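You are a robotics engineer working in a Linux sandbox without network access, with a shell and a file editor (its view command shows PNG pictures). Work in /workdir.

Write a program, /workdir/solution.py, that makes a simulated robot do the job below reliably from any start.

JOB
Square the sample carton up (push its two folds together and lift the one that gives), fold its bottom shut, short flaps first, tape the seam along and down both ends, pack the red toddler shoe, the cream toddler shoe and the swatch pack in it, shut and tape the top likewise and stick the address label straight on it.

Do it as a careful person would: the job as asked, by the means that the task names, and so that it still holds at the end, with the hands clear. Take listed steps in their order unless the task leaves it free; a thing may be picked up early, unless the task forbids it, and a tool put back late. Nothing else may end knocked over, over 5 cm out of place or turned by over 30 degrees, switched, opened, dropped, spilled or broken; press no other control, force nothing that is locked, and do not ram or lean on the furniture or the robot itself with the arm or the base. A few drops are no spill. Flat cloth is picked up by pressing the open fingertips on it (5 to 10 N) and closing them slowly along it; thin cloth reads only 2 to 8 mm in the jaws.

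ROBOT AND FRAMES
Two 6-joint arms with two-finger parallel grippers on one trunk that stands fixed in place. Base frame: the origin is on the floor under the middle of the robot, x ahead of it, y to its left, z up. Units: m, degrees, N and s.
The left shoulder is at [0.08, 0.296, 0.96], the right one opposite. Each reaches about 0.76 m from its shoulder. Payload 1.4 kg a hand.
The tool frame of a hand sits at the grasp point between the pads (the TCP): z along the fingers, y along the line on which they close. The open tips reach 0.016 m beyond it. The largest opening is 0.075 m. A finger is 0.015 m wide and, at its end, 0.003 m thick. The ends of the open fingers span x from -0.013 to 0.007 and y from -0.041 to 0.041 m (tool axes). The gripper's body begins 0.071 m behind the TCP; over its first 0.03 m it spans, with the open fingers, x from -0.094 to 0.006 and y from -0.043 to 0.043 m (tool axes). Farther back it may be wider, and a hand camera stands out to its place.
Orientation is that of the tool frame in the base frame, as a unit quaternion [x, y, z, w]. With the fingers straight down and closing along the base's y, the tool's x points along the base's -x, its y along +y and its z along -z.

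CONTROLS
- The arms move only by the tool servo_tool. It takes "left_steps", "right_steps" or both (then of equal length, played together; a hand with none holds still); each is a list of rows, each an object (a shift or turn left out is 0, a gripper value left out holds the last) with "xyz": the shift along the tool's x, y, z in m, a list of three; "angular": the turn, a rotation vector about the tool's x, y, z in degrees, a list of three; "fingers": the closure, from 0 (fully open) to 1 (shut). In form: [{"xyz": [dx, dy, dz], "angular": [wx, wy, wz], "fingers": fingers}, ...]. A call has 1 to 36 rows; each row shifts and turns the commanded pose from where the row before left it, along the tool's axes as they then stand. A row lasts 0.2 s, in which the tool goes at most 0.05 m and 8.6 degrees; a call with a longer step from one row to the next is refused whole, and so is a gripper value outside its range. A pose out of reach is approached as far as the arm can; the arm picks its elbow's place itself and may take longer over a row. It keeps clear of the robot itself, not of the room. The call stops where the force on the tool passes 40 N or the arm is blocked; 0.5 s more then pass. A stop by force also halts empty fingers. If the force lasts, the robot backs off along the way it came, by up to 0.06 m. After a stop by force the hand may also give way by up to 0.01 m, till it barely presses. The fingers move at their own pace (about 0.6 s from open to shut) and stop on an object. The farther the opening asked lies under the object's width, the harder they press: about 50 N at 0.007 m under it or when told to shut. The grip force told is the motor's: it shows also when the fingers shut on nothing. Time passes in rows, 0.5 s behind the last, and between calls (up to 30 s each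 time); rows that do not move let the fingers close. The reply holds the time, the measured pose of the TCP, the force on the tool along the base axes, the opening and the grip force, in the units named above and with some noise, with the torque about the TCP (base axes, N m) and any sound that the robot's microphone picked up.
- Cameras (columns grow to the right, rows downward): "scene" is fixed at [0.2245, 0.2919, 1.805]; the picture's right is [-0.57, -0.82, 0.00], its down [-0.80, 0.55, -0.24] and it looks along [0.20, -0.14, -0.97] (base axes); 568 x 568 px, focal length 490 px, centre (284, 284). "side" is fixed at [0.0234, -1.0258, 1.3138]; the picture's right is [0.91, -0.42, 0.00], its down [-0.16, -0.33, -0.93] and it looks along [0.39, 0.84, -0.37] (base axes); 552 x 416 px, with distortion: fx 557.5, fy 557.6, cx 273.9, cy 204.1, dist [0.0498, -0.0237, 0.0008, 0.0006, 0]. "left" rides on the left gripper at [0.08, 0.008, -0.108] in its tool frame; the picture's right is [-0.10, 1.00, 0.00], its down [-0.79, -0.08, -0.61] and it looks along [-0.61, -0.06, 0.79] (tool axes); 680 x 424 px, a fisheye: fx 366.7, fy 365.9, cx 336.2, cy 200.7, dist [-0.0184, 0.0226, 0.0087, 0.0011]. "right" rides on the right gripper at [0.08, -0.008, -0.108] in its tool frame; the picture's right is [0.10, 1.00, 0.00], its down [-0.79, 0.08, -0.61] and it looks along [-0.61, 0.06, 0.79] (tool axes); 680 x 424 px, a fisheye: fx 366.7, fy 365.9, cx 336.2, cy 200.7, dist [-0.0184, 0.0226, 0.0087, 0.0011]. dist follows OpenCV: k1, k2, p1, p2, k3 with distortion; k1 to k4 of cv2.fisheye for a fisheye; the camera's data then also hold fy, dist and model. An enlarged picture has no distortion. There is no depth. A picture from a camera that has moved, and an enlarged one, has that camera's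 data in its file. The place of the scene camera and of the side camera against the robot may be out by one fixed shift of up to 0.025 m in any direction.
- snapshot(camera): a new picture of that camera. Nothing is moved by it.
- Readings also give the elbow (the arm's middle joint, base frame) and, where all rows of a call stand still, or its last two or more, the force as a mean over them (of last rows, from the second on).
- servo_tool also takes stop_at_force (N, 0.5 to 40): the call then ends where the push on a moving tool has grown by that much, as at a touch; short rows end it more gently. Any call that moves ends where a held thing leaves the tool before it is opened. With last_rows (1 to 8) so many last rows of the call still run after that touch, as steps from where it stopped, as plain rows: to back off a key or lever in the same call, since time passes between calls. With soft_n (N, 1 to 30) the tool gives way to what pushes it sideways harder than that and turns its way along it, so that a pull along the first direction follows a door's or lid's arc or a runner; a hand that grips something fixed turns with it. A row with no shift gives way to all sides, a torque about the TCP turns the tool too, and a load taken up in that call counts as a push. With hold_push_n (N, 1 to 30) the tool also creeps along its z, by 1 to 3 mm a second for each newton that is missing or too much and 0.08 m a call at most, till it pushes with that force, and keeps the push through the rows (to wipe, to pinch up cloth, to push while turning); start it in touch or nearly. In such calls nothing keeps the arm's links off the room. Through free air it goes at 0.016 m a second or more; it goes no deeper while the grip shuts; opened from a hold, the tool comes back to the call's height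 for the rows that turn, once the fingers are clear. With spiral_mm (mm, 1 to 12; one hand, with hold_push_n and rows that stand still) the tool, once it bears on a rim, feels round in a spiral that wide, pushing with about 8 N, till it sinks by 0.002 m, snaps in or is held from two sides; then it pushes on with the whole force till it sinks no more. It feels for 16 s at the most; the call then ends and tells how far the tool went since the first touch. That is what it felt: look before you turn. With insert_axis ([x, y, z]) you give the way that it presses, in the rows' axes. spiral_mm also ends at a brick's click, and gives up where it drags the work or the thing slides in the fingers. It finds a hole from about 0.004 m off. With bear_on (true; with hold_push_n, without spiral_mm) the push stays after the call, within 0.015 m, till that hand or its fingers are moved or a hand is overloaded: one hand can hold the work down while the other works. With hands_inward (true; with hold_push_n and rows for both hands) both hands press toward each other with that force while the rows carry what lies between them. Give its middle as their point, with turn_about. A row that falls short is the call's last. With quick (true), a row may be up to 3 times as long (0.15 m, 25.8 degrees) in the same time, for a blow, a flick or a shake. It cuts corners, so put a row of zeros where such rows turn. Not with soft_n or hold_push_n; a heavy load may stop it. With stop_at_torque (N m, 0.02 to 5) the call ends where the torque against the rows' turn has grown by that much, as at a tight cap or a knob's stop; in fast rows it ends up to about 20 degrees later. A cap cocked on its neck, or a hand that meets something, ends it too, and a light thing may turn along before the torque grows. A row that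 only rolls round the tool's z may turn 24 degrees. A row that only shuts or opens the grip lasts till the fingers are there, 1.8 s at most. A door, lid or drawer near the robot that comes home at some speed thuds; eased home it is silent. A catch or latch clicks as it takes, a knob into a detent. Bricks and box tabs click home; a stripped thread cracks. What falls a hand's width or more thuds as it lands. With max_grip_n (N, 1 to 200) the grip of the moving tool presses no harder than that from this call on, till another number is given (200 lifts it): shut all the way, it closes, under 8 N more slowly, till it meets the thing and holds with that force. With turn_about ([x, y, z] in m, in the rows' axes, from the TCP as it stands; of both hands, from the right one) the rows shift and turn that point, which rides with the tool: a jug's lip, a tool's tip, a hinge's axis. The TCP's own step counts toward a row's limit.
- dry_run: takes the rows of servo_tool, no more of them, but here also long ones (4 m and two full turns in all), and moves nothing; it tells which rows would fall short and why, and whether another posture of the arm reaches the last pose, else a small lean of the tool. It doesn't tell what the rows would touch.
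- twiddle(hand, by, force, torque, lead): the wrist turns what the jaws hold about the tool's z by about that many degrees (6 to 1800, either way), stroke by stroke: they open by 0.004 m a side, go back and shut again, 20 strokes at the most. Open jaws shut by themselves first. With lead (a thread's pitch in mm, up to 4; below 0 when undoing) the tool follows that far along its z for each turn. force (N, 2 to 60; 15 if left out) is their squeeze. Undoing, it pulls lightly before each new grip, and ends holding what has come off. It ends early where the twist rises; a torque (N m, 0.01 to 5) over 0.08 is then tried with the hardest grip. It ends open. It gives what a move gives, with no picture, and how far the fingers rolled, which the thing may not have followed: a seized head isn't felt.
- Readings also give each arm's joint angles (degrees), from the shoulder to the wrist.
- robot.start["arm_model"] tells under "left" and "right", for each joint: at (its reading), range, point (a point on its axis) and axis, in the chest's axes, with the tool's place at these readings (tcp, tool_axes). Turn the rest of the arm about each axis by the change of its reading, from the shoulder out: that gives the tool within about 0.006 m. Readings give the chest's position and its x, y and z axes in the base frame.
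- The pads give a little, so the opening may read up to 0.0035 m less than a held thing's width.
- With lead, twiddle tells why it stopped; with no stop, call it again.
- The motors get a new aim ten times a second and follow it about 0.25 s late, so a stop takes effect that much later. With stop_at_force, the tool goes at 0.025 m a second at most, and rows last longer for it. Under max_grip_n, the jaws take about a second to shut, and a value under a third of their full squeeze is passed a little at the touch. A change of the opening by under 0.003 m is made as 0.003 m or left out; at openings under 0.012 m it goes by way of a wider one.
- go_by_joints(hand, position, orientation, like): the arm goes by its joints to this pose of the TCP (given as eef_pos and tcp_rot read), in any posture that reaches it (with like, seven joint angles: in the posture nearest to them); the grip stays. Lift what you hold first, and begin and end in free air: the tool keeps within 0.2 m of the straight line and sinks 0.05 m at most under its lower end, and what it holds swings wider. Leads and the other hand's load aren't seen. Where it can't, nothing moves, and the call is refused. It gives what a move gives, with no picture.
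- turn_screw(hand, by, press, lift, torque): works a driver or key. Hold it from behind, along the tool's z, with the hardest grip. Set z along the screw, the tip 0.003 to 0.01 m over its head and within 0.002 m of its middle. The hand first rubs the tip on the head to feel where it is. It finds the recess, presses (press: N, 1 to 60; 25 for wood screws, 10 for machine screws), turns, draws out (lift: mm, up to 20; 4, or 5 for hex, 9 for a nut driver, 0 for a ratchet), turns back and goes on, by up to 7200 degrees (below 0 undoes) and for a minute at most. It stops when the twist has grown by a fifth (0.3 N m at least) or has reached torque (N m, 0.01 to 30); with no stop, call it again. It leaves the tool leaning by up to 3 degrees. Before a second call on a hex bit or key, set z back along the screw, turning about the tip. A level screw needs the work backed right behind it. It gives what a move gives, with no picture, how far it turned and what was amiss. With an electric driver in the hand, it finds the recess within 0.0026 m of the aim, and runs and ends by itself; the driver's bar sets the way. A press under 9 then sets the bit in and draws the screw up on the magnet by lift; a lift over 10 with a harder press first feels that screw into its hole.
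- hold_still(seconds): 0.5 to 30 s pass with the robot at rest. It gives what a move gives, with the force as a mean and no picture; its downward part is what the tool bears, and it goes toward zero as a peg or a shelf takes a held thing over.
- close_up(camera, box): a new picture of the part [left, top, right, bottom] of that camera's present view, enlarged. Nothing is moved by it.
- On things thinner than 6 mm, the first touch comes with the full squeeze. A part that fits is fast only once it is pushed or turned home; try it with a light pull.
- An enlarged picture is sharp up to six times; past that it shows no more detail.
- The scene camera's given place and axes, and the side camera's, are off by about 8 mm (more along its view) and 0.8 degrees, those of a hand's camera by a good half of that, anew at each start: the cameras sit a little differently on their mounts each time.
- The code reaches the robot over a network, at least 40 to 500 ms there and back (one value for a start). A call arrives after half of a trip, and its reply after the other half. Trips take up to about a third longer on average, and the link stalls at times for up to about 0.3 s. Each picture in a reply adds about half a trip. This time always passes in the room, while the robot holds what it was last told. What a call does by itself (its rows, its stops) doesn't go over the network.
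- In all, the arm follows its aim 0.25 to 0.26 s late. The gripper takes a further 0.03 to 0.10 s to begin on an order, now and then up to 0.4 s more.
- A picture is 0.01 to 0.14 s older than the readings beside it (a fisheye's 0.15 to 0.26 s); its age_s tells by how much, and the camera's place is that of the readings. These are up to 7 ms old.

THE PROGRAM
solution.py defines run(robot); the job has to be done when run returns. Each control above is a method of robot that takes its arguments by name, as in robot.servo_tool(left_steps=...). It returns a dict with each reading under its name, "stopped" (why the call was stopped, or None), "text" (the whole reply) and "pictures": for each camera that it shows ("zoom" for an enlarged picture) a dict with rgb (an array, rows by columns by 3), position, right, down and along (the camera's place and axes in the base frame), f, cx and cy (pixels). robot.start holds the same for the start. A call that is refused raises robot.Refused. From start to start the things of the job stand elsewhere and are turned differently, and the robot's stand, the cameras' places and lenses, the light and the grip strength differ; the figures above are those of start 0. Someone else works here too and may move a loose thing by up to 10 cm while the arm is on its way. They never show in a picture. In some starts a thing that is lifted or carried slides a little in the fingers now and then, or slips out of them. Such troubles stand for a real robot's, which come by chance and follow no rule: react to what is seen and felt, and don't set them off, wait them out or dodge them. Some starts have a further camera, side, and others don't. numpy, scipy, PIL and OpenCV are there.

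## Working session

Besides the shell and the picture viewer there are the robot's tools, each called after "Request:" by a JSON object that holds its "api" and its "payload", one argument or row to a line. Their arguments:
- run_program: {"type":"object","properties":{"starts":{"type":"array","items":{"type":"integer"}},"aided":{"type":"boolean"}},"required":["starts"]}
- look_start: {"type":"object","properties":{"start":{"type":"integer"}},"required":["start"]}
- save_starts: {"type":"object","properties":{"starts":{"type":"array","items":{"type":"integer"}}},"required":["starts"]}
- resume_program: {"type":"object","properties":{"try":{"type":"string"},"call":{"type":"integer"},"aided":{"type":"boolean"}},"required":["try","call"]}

Start 0 reads:
time: 0.0
left_eef_pos: [0.3097, 0.2463, 1.0175]
left_tcp_rot: [0.002, 1.0, 0.001, 0.001]
left_contact_force: [0.7, 0.2, -0.4]
left_wrist_torque: [-0.02, -0.01, 0.05]
left_grip_width: 0.075
left_gripper_force: 0.0
left_joint angles: [10.4, 6.2, 0.0, 89.6, 84.2, 90.2, 10.2]
left_elbow: [0.1084, 0.2909, 1.222]
right_eef_pos: [0.2682, -0.039, 0.9597]
right_tcp_rot: [-0.008, 1.0, -0.001, 0.002]
right_contact_force: [0.3, -0.3, -0.6]
right_wrist_torque: [0.01, 0.0, -0.02]
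right_grip_width: 0.075
right_gripper_force: 0.0
right_joint angles: [46.1, 20.2, 0.0, 85.3, 74.5, 90.2, 45.2]
right_elbow: [0.137, -0.2201, 1.208]
chest position: [0.0, -0.0002, 0.96]
chest axes: [[1.0, -0.0003, 0.0], [0.0003, 1.0, 0.0], [0.0, 0.0, 1.0]]
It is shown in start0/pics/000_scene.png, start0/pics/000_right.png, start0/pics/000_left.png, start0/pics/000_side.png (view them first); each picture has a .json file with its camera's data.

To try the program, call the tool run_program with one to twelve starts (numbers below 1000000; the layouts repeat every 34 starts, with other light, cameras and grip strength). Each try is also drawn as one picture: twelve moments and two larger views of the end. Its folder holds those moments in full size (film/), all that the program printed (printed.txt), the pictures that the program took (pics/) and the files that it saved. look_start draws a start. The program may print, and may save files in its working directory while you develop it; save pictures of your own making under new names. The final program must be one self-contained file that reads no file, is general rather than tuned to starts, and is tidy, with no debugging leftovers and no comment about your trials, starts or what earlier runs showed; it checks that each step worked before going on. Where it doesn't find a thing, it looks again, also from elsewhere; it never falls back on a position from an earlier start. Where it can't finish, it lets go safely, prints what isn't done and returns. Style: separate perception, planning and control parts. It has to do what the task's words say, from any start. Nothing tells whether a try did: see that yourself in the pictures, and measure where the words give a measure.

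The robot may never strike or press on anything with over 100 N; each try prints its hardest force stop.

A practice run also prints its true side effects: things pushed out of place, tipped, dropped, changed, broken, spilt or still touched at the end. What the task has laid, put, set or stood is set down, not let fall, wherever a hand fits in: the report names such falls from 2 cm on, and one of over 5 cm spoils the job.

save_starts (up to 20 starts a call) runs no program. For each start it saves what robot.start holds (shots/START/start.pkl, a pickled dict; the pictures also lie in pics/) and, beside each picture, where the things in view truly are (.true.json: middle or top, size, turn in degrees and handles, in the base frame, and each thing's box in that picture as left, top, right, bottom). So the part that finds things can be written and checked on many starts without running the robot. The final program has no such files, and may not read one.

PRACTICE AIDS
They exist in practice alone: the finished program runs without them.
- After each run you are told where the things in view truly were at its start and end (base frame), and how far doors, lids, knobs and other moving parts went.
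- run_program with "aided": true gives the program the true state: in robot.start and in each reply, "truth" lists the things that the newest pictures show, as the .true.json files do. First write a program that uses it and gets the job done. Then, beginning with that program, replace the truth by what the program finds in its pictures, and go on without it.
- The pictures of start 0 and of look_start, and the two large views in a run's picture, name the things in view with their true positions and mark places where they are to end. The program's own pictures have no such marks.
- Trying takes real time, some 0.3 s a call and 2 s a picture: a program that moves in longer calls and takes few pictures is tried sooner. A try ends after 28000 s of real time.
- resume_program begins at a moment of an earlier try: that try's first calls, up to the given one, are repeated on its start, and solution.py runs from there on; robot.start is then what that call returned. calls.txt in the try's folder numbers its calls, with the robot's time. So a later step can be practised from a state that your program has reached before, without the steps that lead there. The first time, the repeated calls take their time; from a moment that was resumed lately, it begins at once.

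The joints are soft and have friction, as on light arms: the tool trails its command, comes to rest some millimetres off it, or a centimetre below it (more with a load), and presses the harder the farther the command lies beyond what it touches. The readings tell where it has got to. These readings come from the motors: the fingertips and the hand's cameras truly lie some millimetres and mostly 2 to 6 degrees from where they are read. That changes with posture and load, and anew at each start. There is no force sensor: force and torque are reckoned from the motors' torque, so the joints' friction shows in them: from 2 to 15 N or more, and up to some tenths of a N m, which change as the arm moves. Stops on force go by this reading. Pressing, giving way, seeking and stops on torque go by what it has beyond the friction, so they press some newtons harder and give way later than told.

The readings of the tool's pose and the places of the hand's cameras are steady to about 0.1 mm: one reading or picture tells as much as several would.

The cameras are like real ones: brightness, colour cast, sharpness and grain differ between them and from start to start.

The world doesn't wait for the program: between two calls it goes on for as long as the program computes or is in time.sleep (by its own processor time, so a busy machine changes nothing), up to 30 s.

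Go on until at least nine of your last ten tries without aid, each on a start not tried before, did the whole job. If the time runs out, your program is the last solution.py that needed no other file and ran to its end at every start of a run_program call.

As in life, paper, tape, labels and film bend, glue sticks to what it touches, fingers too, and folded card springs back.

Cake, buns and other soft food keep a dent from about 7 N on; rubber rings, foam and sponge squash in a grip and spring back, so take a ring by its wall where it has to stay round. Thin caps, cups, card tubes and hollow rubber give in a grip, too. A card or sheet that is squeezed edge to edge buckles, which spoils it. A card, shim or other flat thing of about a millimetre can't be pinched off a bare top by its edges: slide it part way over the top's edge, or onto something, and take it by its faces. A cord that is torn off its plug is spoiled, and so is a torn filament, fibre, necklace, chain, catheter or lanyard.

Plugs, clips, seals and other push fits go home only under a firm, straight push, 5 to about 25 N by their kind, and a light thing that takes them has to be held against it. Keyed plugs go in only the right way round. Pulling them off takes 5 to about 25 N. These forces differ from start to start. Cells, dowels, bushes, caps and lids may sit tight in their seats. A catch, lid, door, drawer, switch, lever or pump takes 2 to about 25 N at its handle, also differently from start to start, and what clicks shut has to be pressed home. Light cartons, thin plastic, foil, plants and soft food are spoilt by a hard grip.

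```bash
cd /workdir && ls -laR . | head -100 && nproc && free -g && python3 -c "import sys; print(sys.version)"; pip list 2>/dev/null
```

```text
.:
total 16
drwxr-xr-x  4 agent agent 4096 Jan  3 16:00 .
drwxr-xr-x 22 root  root  4096 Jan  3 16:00 ..
drwxr-xr-x  2 agent agent 4096 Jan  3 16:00 pics
drwxr-xr-x  3 agent agent 4096 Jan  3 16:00 start0

./pics:
total 8
drwxr-xr-x 2 agent agent 4096 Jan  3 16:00 .
drwxr-xr-x 4 agent agent 4096 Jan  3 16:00 ..

./start0:
total 12
drwxr-xr-x 3 agent agent 4096 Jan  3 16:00 .
drwxr-xr-x 4 agent agent 4096 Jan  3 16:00 ..
drwxr-xr-x 2 agent agent 4096 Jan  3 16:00 pics

./start0/pics:
total 1768
drwxr-xr-x 2 agent agent   4096 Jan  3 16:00 .
drwxr-xr-x 3 agent agent   4096 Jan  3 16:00 ..
-rw-r--r-- 1 agent agent    273 Jan  1  1970 000_left.json
-rw-r--r-- 1 agent agent 460538 Jan  1  1970 000_left.png
-rw-r--r-- 1 agent agent    273 Jan  1  1970 000_right.json
-rw-r--r-- 1 agent agent 424091 Jan  1  1970 000_right.png
-rw-r--r-- 1 agent agent    198 Jan  1  1970 000_scene.json
-rw-r--r-- 1 agent agent 511655 Jan  1  1970 000_scene.png
-rw-r--r-- 1 agent agent    277 Jan  1  1970 000_side.json
-rw-r--r-- 1 agent agent 381793 Jan  1  1970 000_side.png
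2
               total        used        free      shared  buff/cache   available
Mem:               3           0           3           0           0           3
Swap:              0           0           0
3.13.15 (main, Aug  5 2026, 12:25:43) [GCC 15.3.0]
```

View /workdir/start0/pics/000_scene.png

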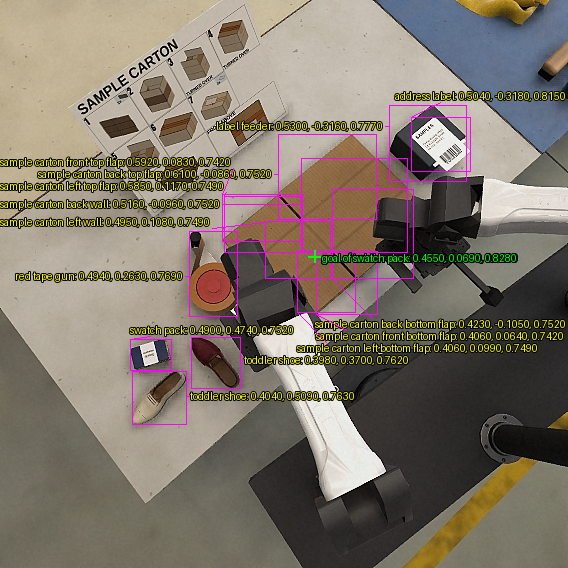

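View /workdir/start0/pics/000_side.png

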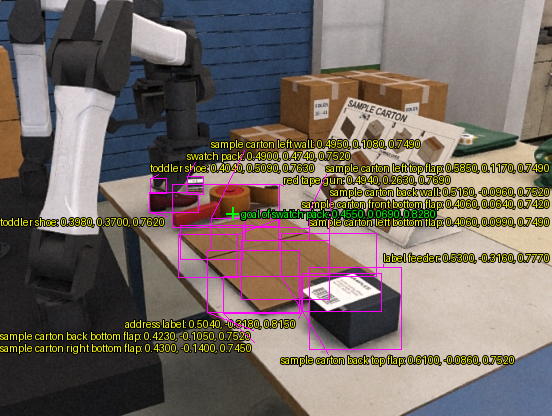

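View /workdir/start0/pics/000_left.png

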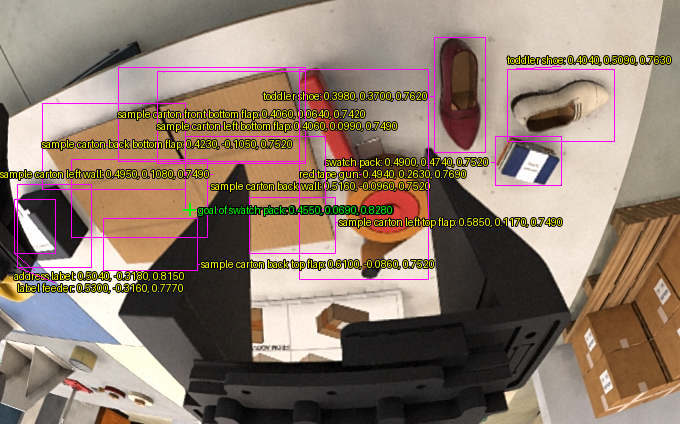

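View /workdir/start0/pics/000_right.png

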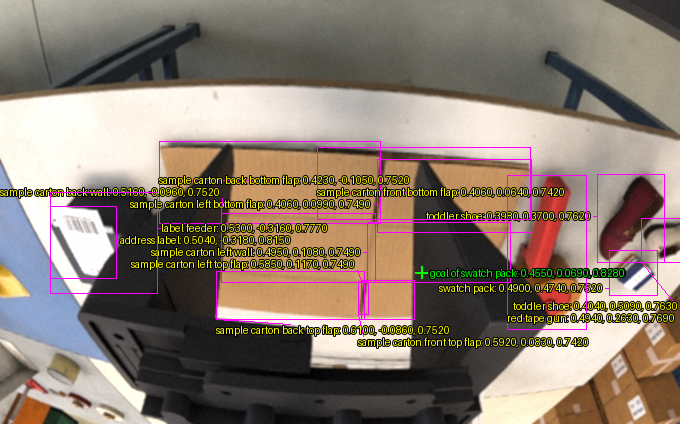

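Request:
{"api": "save_starts", "payload": {
  "starts": [0,1,2,3,4,5,6,7,8,9,10,11,12,13,14,15,16,17,18,19]
}}

```text
shots/0: start.pkl, pics/000_scene.true.json, pics/000_right.true.json, pics/000_left.true.json, pics/000_side.true.json
shots/1: start.pkl, pics/000_scene.true.json, pics/000_right.true.json, pics/000_left.true.json, pics/000_side.true.json
shots/2: start.pkl, pics/000_scene.true.json, pics/000_right.true.json, pics/000_left.true.json, pics/000_side.true.json
shots/3: start.pkl, pics/000_scene.true.json, pics/000_right.true.json, pics/000_left.true.json, pics/000_side.true.json
shots/4: start.pkl, pics/000_scene.true.json, pics/000_right.true.json, pics/000_left.true.json, pics/000_side.true.json
shots/5: start.pkl, pics/000_scene.true.json, pics/000_right.true.json, pics/000_left.true.json, pics/000_side.true.json
shots/6: start.pkl, pics/000_scene.true.json, pics/000_right.true.json, pics/000_left.true.json, pics/000_side.true.json
shots/7: start.pkl, pics/000_scene.true.json, pics/000_right.true.json, pics/000_left.true.json, pics/000_side.true.json
shots/8: start.pkl, pics/000_scene.true.json, pics/000_right.true.json, pics/000_left.true.json, pics/000_side.true.json
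shots/9: start.pkl, pics/000_scene.true.json, pics/000_right.true.json, pics/000_left.true.json, pics/000_side.true.json
shots/10: start.pkl, pics/000_scene.true.json, pics/000_right.true.json, pics/000_left.true.json, pics/000_side.true.json
shots/11: start.pkl, pics/000_scene.true.json, pics/000_right.true.json, pics/000_left.true.json, pics/000_side.true.json
shots/12: start.pkl, pics/000_scene.true.json, pics/000_right.true.json, pics/000_left.true.json, pics/000_side.true.json
shots/13: start.pkl, pics/000_scene.true.json, pics/000_right.true.json, pics/000_left.true.json, pics/000_side.true.json
shots/14: start.pkl, pics/000_scene.true.json, pics/000_right.true.json, pics/000_left.true.json, pics/000_side.true.json
shots/15: start.pkl, pics/000_scene.true.json, pics/000_right.true.json, pics/000_left.true.json, pics/000_side.true.json
shots/16: start.pkl, pics/000_scene.true.json, pics/000_right.true.json, pics/000_left.true.json, pics/000_side.true.json
shots/17: start.pkl, pics/000_scene.true.json, pics/000_right.true.json, pics/000_left.true.json, pics/000_side.true.json
shots/18: start.pkl, pics/000_scene.true.json, pics/000_right.true.json, pics/000_left.true.json, pics/000_side.true.json
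shots/19: start.pkl, pics/000_scene.true.json, pics/000_right.true.json, pics/000_left.true.json, pics/000_side.true.json
```

```bash
cd /workdir && cat start0/pics/*.json; ls -R shots | head -40
```

```text
{"position": [0.2294, 0.254, 1.1256], "right": [0.1012, 0.9949, 0.0014], "down": [0.7854, -0.0807, 0.6136], "along": [0.6106, -0.061, -0.7896], "f": 366.7, "cx": 336.2, "cy": 200.7, "fy": 365.9, "dist": [-0.0184, 0.0226, 0.0087, 0.0011], "model": "fisheye", "age_s": 0.241}{"position": [0.189, -0.0472, 1.068], "right": [-0.1132, 0.9936, -0.0035], "down": [0.7844, 0.0914, 0.6135], "along": [0.6098, 0.0667, -0.7897], "f": 366.7, "cx": 336.2, "cy": 200.7, "fy": 365.9, "dist": [-0.0184, 0.0226, 0.0087, 0.0011], "model": "fisheye", "age_s": 0.25}{"position": [0.2245, 0.2919, 1.805], "right": [-0.5715, -0.8206, 0.0], "down": [-0.7965, 0.5548, -0.2402], "along": [0.1971, -0.1373, -0.9707], "f": 489.5, "cx": 284.0, "cy": 284.0, "age_s": 0.073}{"position": [0.0234, -1.0258, 1.3138], "right": [0.9054, -0.4245, 0.0], "down": [-0.1562, -0.3331, -0.9298], "along": [0.3947, 0.8419, -0.3679], "f": 557.5, "cx": 273.9, "cy": 204.1, "fy": 557.6, "dist": [0.0498, -0.0237, 0.0008, 0.0006, 0], "model": "radial", "age_s": 0.102}shots:
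0
1
10
11
12
13
14
15
16
17
18
19
2
3
4
5
6
7
8
9

shots/0:
pics
start.pkl

shots/0/pics:
000_left.json
000_left.png
000_left.true.json
000_right.json
000_right.png
000_right.true.json
000_scene.json
000_scene.png
000_scene.true.json
000_side.json
000_side.png
000_side.true.json
```

```bash
cd /workdir && python3 -c "
import json,pickle
d=json.load(open('shots/0/pics/000_scene.true.json'))
print(type(d))
for t in (d if isinstance(d,list) else d.items()): print(t)
s=pickle.load(open('shots/0/start.pkl','rb'))
for k,v in s.items():
    if k!='pictures': print(k,v)
"
```

```text
<class 'dict'>
('time_s', 0.0)
('things', [{'name': 'toddler shoe', 'centre': [0.398, 0.37, 0.762], 'size': [0.141, 0.05, 0.044], 'yaw': 8.0, 'tilt': 0, 'foot_top_z': [0.74, 0.784], 'box': [191, 337, 240, 388]}, {'name': 'sample carton inside', 'top': [0.455, 0.069, 0.828], 'size': [0.228, 0.158], 'yaw': -84.0}, {'name': 'toddler shoe', 'centre': [0.404, 0.509, 0.763], 'size': [0.141, 0.05, 0.045], 'yaw': 98.0, 'tilt': 0, 'foot_top_z': [0.74, 0.785], 'box': [132, 371, 186, 424]}, {'name': 'swatch pack', 'centre': [0.49, 0.474, 0.752], 'size': [0.075, 0.046, 0.025], 'yaw': -108.0, 'tilt': 0, 'foot_top_z': [0.74, 0.765], 'box': [130, 339, 171, 370]}, {'name': 'address label', 'centre': [0.504, -0.318, 0.815], 'size': [0.076, 0.114, 0.0], 'yaw': -84.0, 'tilt': 0, 'foot_top_z': [0.814, 0.816], 'box': [411, 117, 470, 171]}, {'name': 'sample carton back bottom flap', 'centre': [0.423, -0.105, 0.752], 'handles': [[0.392, -0.148, 0.752]], 'moves': 'turns', 'axis': [0.1, -0.99, 0.0], 'pivot': [0.466, -0.101, 0.752], 'now': 0.0, 'shut_open': [90.0, 0.0], 'box': [332, 189, 413, 278]}, {'name': 'sample carton front bottom flap', 'centre': [0.406, 0.064, 0.742], 'handles': [[0.367, 0.099, 0.742]], 'moves': 'turns',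 'axis': [-0.1, 0.99, 0.0], 'pivot': [0.449, 0.068, 0.742], 'now': 0.0, 'shut_open': [90.0, 0.0], 'box': [316, 251, 377, 314]}, {'name': 'sample carton right bottom flap', 'centre': [0.43, -0.14, 0.745], 'handles': [[0.393, -0.116, 0.744]], 'moves': 'turns', 'axis': [-0.1, 0.99, -0.03], 'pivot': [0.473, -0.136, 0.745], 'now': -0.0, 'shut_open': [90.0, 0.0]}, {'name': 'sample carton left bottom flap', 'centre': [0.406, 0.099, 0.749], 'handles': [[0.374, 0.068, 0.75]], 'moves': 'turns', 'axis': [0.1, -0.99, 0.03], 'pivot': [0.449, 0.103, 0.749], 'now': 0.0, 'shut_open': [90.0, 0.0], 'box': [297, 251, 355, 312]}, {'name': 'sample carton back wall', 'centre': [0.516, -0.096, 0.752], 'moves': 'turns', 'axis': [-0.99, -0.1, 0.0], 'pivot': [0.529, -0.215, 0.75], 'now': 178.0, 'shut_open': [90.0, 0.0], 'box': [301, 158, 407, 252]}, {'name': 'red tape gun', 'centre': [0.494, 0.263, 0.769], 'size': [0.307, 0.125, 0.058], 'yaw': 16.0, 'tilt': 0, 'foot_top_z': [0.74, 0.798], 'handles': [[0.408, 0.22, 0.769]], 'box': [189, 231, 237, 316]}, {'name': 'sample carton left wall', 'centre': [0.495, 0.108, 0.749], 'moves': 'turns', 'axis': [-0.99, -0.1, 0.0], 'pivot': [0.504, 0.024, 0.75], 'now': 2.0, 'shut_open': [90.0, 0.0], 'box': [265, 221, 330, 278]}, {'name': 'sample carton back top flap', 'centre': [0.61, -0.086, 0.752], 'handles': [[0.644, -0.083, 0.752]], 'moves': 'turns', 'axis': [-0.1, 0.99, 0.0], 'pivot': [0.567, -0.091, 0.752], 'now': 0.0, 'shut_open': [90.0, 0.0], 'box': [278, 134, 376, 219]}, {'name': 'sample carton left top flap', 'centre': [0.585, 0.117, 0.749], 'handles': [[0.619, 0.121, 0.749]], 'moves': 'turns', 'axis': [-0.1, 0.99, -0.03], 'pivot': [0.542, 0.113, 0.749], 'now': 0.0, 'shut_open': [90.0, 0.0], 'box': [224, 196, 302, 252]}, {'name': 'sample carton front top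 flap', 'centre': [0.592, 0.083, 0.742], 'handles': [[0.627, 0.086, 0.742]], 'moves': 'turns', 'axis': [0.1, -0.99, 0.0], 'pivot': [0.549, 0.078, 0.742], 'now': 0.0, 'shut_open': [90.0, 0.0], 'box': [222, 194, 302, 241]}, {'name': 'label feeder', 'centre': [0.53, -0.316, 0.777], 'size': [0.12, 0.118, 0.075], 'yaw': -84.0, 'tilt': 0, 'foot_top_z': [0.74, 0.815], 'box': [389, 105, 466, 181]}])
stopped None
text time: 0.0
left_eef_pos: [0.3097, 0.2463, 1.0175]
left_tcp_rot: [0.002, 1.0, 0.001, 0.001]
left_contact_force: [0.7, 0.2, -0.4]
left_wrist_torque: [-0.02, -0.01, 0.05]
left_grip_width: 0.075
left_gripper_force: 0.0
left_joint angles: [10.4, 6.2, 0.0, 89.6, 84.2, 90.2, 10.2]
left_elbow: [0.1084, 0.2909, 1.222]
right_eef_pos: [0.2682, -0.039, 0.9597]
right_tcp_rot: [-0.008, 1.0, -0.001, 0.002]
right_contact_force: [0.3, -0.3, -0.6]
right_wrist_torque: [0.01, 0.0, -0.02]
right_grip_width: 0.075
right_gripper_force: 0.0
right_joint angles: [46.1, 20.2, 0.0, 85.3, 74.5, 90.2, 45.2]
right_elbow: [0.137, -0.2201, 1.208]
chest position: [0.0, -0.0002, 0.96]
chest axes: [[1.0, -0.0003, 0.0], [0.0003, 1.0, 0.0], [0.0, 0.0, 1.0]]
time 0.0
left_eef_pos [0.3097, 0.2463, 1.0175]
left_tcp_rot [0.002, 1.0, 0.001, 0.001]
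left_contact_force [0.7, 0.2, -0.4]
left_wrist_torque [-0.02, -0.01, 0.05]
left_grip_width 0.075
left_gripper_force 0.0
left_joint angles [10.4, 6.2, 0.0, 89.6, 84.2, 90.2, 10.2]
left_elbow [0.1084, 0.2909, 1.222]
right_eef_pos [0.2682, -0.039, 0.9597]
right_tcp_rot [-0.008, 1.0, -0.001, 0.002]
right_contact_force [0.3, -0.3, -0.6]
right_wrist_torque [0.01, 0.0, -0.02]
right_grip_width 0.075
right_gripper_force 0.0
right_joint angles [46.1, 20.2, 0.0, 85.3, 74.5, 90.2, 45.2]
right_elbow [0.137, -0.2201, 1.208]
chest position [0.0, -0.0002, 0.96]
chest axes [[1.0, -0.0003, 0.0], [0.0003, 1.0, 0.0], [0.0, 0.0, 1.0]]
arm_model {'left': {'at': [10.44, 6.15, 0.0, 89.58, 84.16, 90.16, 10.24], 'range': [[-148.0, 173.0], [-88.0, 118.0], [0.0, 0.0], [2.0, 175.0], [-88.0, 88.0], [2.0, 178.0], [-118.0, 118.0]], 'point': [[0.06, 0.3, -0.0409], [0.0797, 0.2964, 0.0], [0.0797, 0.2964, 0.0], [0.1075, 0.2912, 0.2625], [0.3531, 0.246, 0.2977], [0.3921, 0.2388, 0.2238], [0.3533, 0.246, 0.1884]], 'axis': [[0.0, 0.0, -1.0], [0.1812, 0.9834, 0.0], [0.0, 0.0, 0.0], [0.1812, 0.9834, 0.0], [0.1812, 0.9834, 0.0], [0.9834, -0.1812, 0.0019], [-0.0024, -0.0025, 1.0]], 'slides': [False, False, False, False, False, False, False], 'tcp': [0.3097, 0.2465, 0.0573], 'tool_axes': [[-1.0, 0.0036, -0.0024], [0.0036, 1.0, 0.0025], [0.0024, 0.0025, -1.0]]}, 'right': {'at': [46.15, 20.21, 0.0, 85.27, 74.49, 90.21, 45.24], 'range': [[-148.0, 173.0], [-88.0, 118.0], [0.0, 0.0], [2.0, 175.0], [-88.0, 88.0], [2.0, 178.0], [-118.0, 118.0]], 'point': [[0.06, -0.3, -0.0409], [0.0738, -0.2856, 0.0], [0.0738, -0.2856, 0.0], [0.137, -0.2198, 0.2477], [0.3117, -0.038, 0.2401], [0.3391, -0.0095, 0.1661], [0.3118, -0.038, 0.1308]], 'axis': [[0.0, 0.0, 1.0], [-0.7211, 0.6928, 0.0], [0.0, 0.0, 0.0], [-0.7211, 0.6928, 0.0], [-0.7211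, 0.6928, 0.0], [-0.6928, -0.7211, -0.0003], [0.0028, -0.0023, -1.0]], 'slides': [False, False, False, False, False, False, False], 'tcp': [0.2682, -0.039, -0.0003], 'tool_axes': [[-0.9999, -0.0158, -0.0028], [-0.0158, 0.9999, -0.0023], [0.0028, -0.0023, -1.0]]}}
```

Request:
{"api": "save_starts", "payload": {
  "starts": [20,21,22,23,24,25,26,27,28,29,30,31,32,33]
}}

```text
shots/20: start.pkl, pics/000_scene.true.json, pics/000_right.true.json, pics/000_left.true.json, pics/000_side.true.json
shots/21: start.pkl, pics/000_scene.true.json, pics/000_right.true.json, pics/000_left.true.json, pics/000_side.true.json
shots/22: start.pkl, pics/000_scene.true.json, pics/000_right.true.json, pics/000_left.true.json, pics/000_side.true.json
shots/23: start.pkl, pics/000_scene.true.json, pics/000_right.true.json, pics/000_left.true.json, pics/000_side.true.json
shots/24: start.pkl, pics/000_scene.true.json, pics/000_right.true.json, pics/000_left.true.json, pics/000_side.true.json
shots/25: start.pkl, pics/000_scene.true.json, pics/000_right.true.json, pics/000_left.true.json, pics/000_side.true.json
shots/26: start.pkl, pics/000_scene.true.json, pics/000_right.true.json, pics/000_left.true.json, pics/000_side.true.json
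shots/27: start.pkl, pics/000_scene.true.json, pics/000_right.true.json, pics/000_left.true.json, pics/000_side.true.json
shots/28: start.pkl, pics/000_scene.true.json, pics/000_right.true.json, pics/000_left.true.json, pics/000_side.true.json
shots/29: start.pkl, pics/000_scene.true.json, pics/000_right.true.json, pics/000_left.true.json, pics/000_side.true.json
shots/30: start.pkl, pics/000_scene.true.json, pics/000_right.true.json, pics/000_left.true.json, pics/000_side.true.json
shots/31: start.pkl, pics/000_scene.true.json, pics/000_right.true.json, pics/000_left.true.json, pics/000_side.true.json
shots/32: start.pkl, pics/000_scene.true.json, pics/000_right.true.json, pics/000_left.true.json, pics/000_side.true.json
shots/33: start.pkl, pics/000_scene.true.json, pics/000_right.true.json, pics/000_left.true.json, pics/000_side.true.json
```

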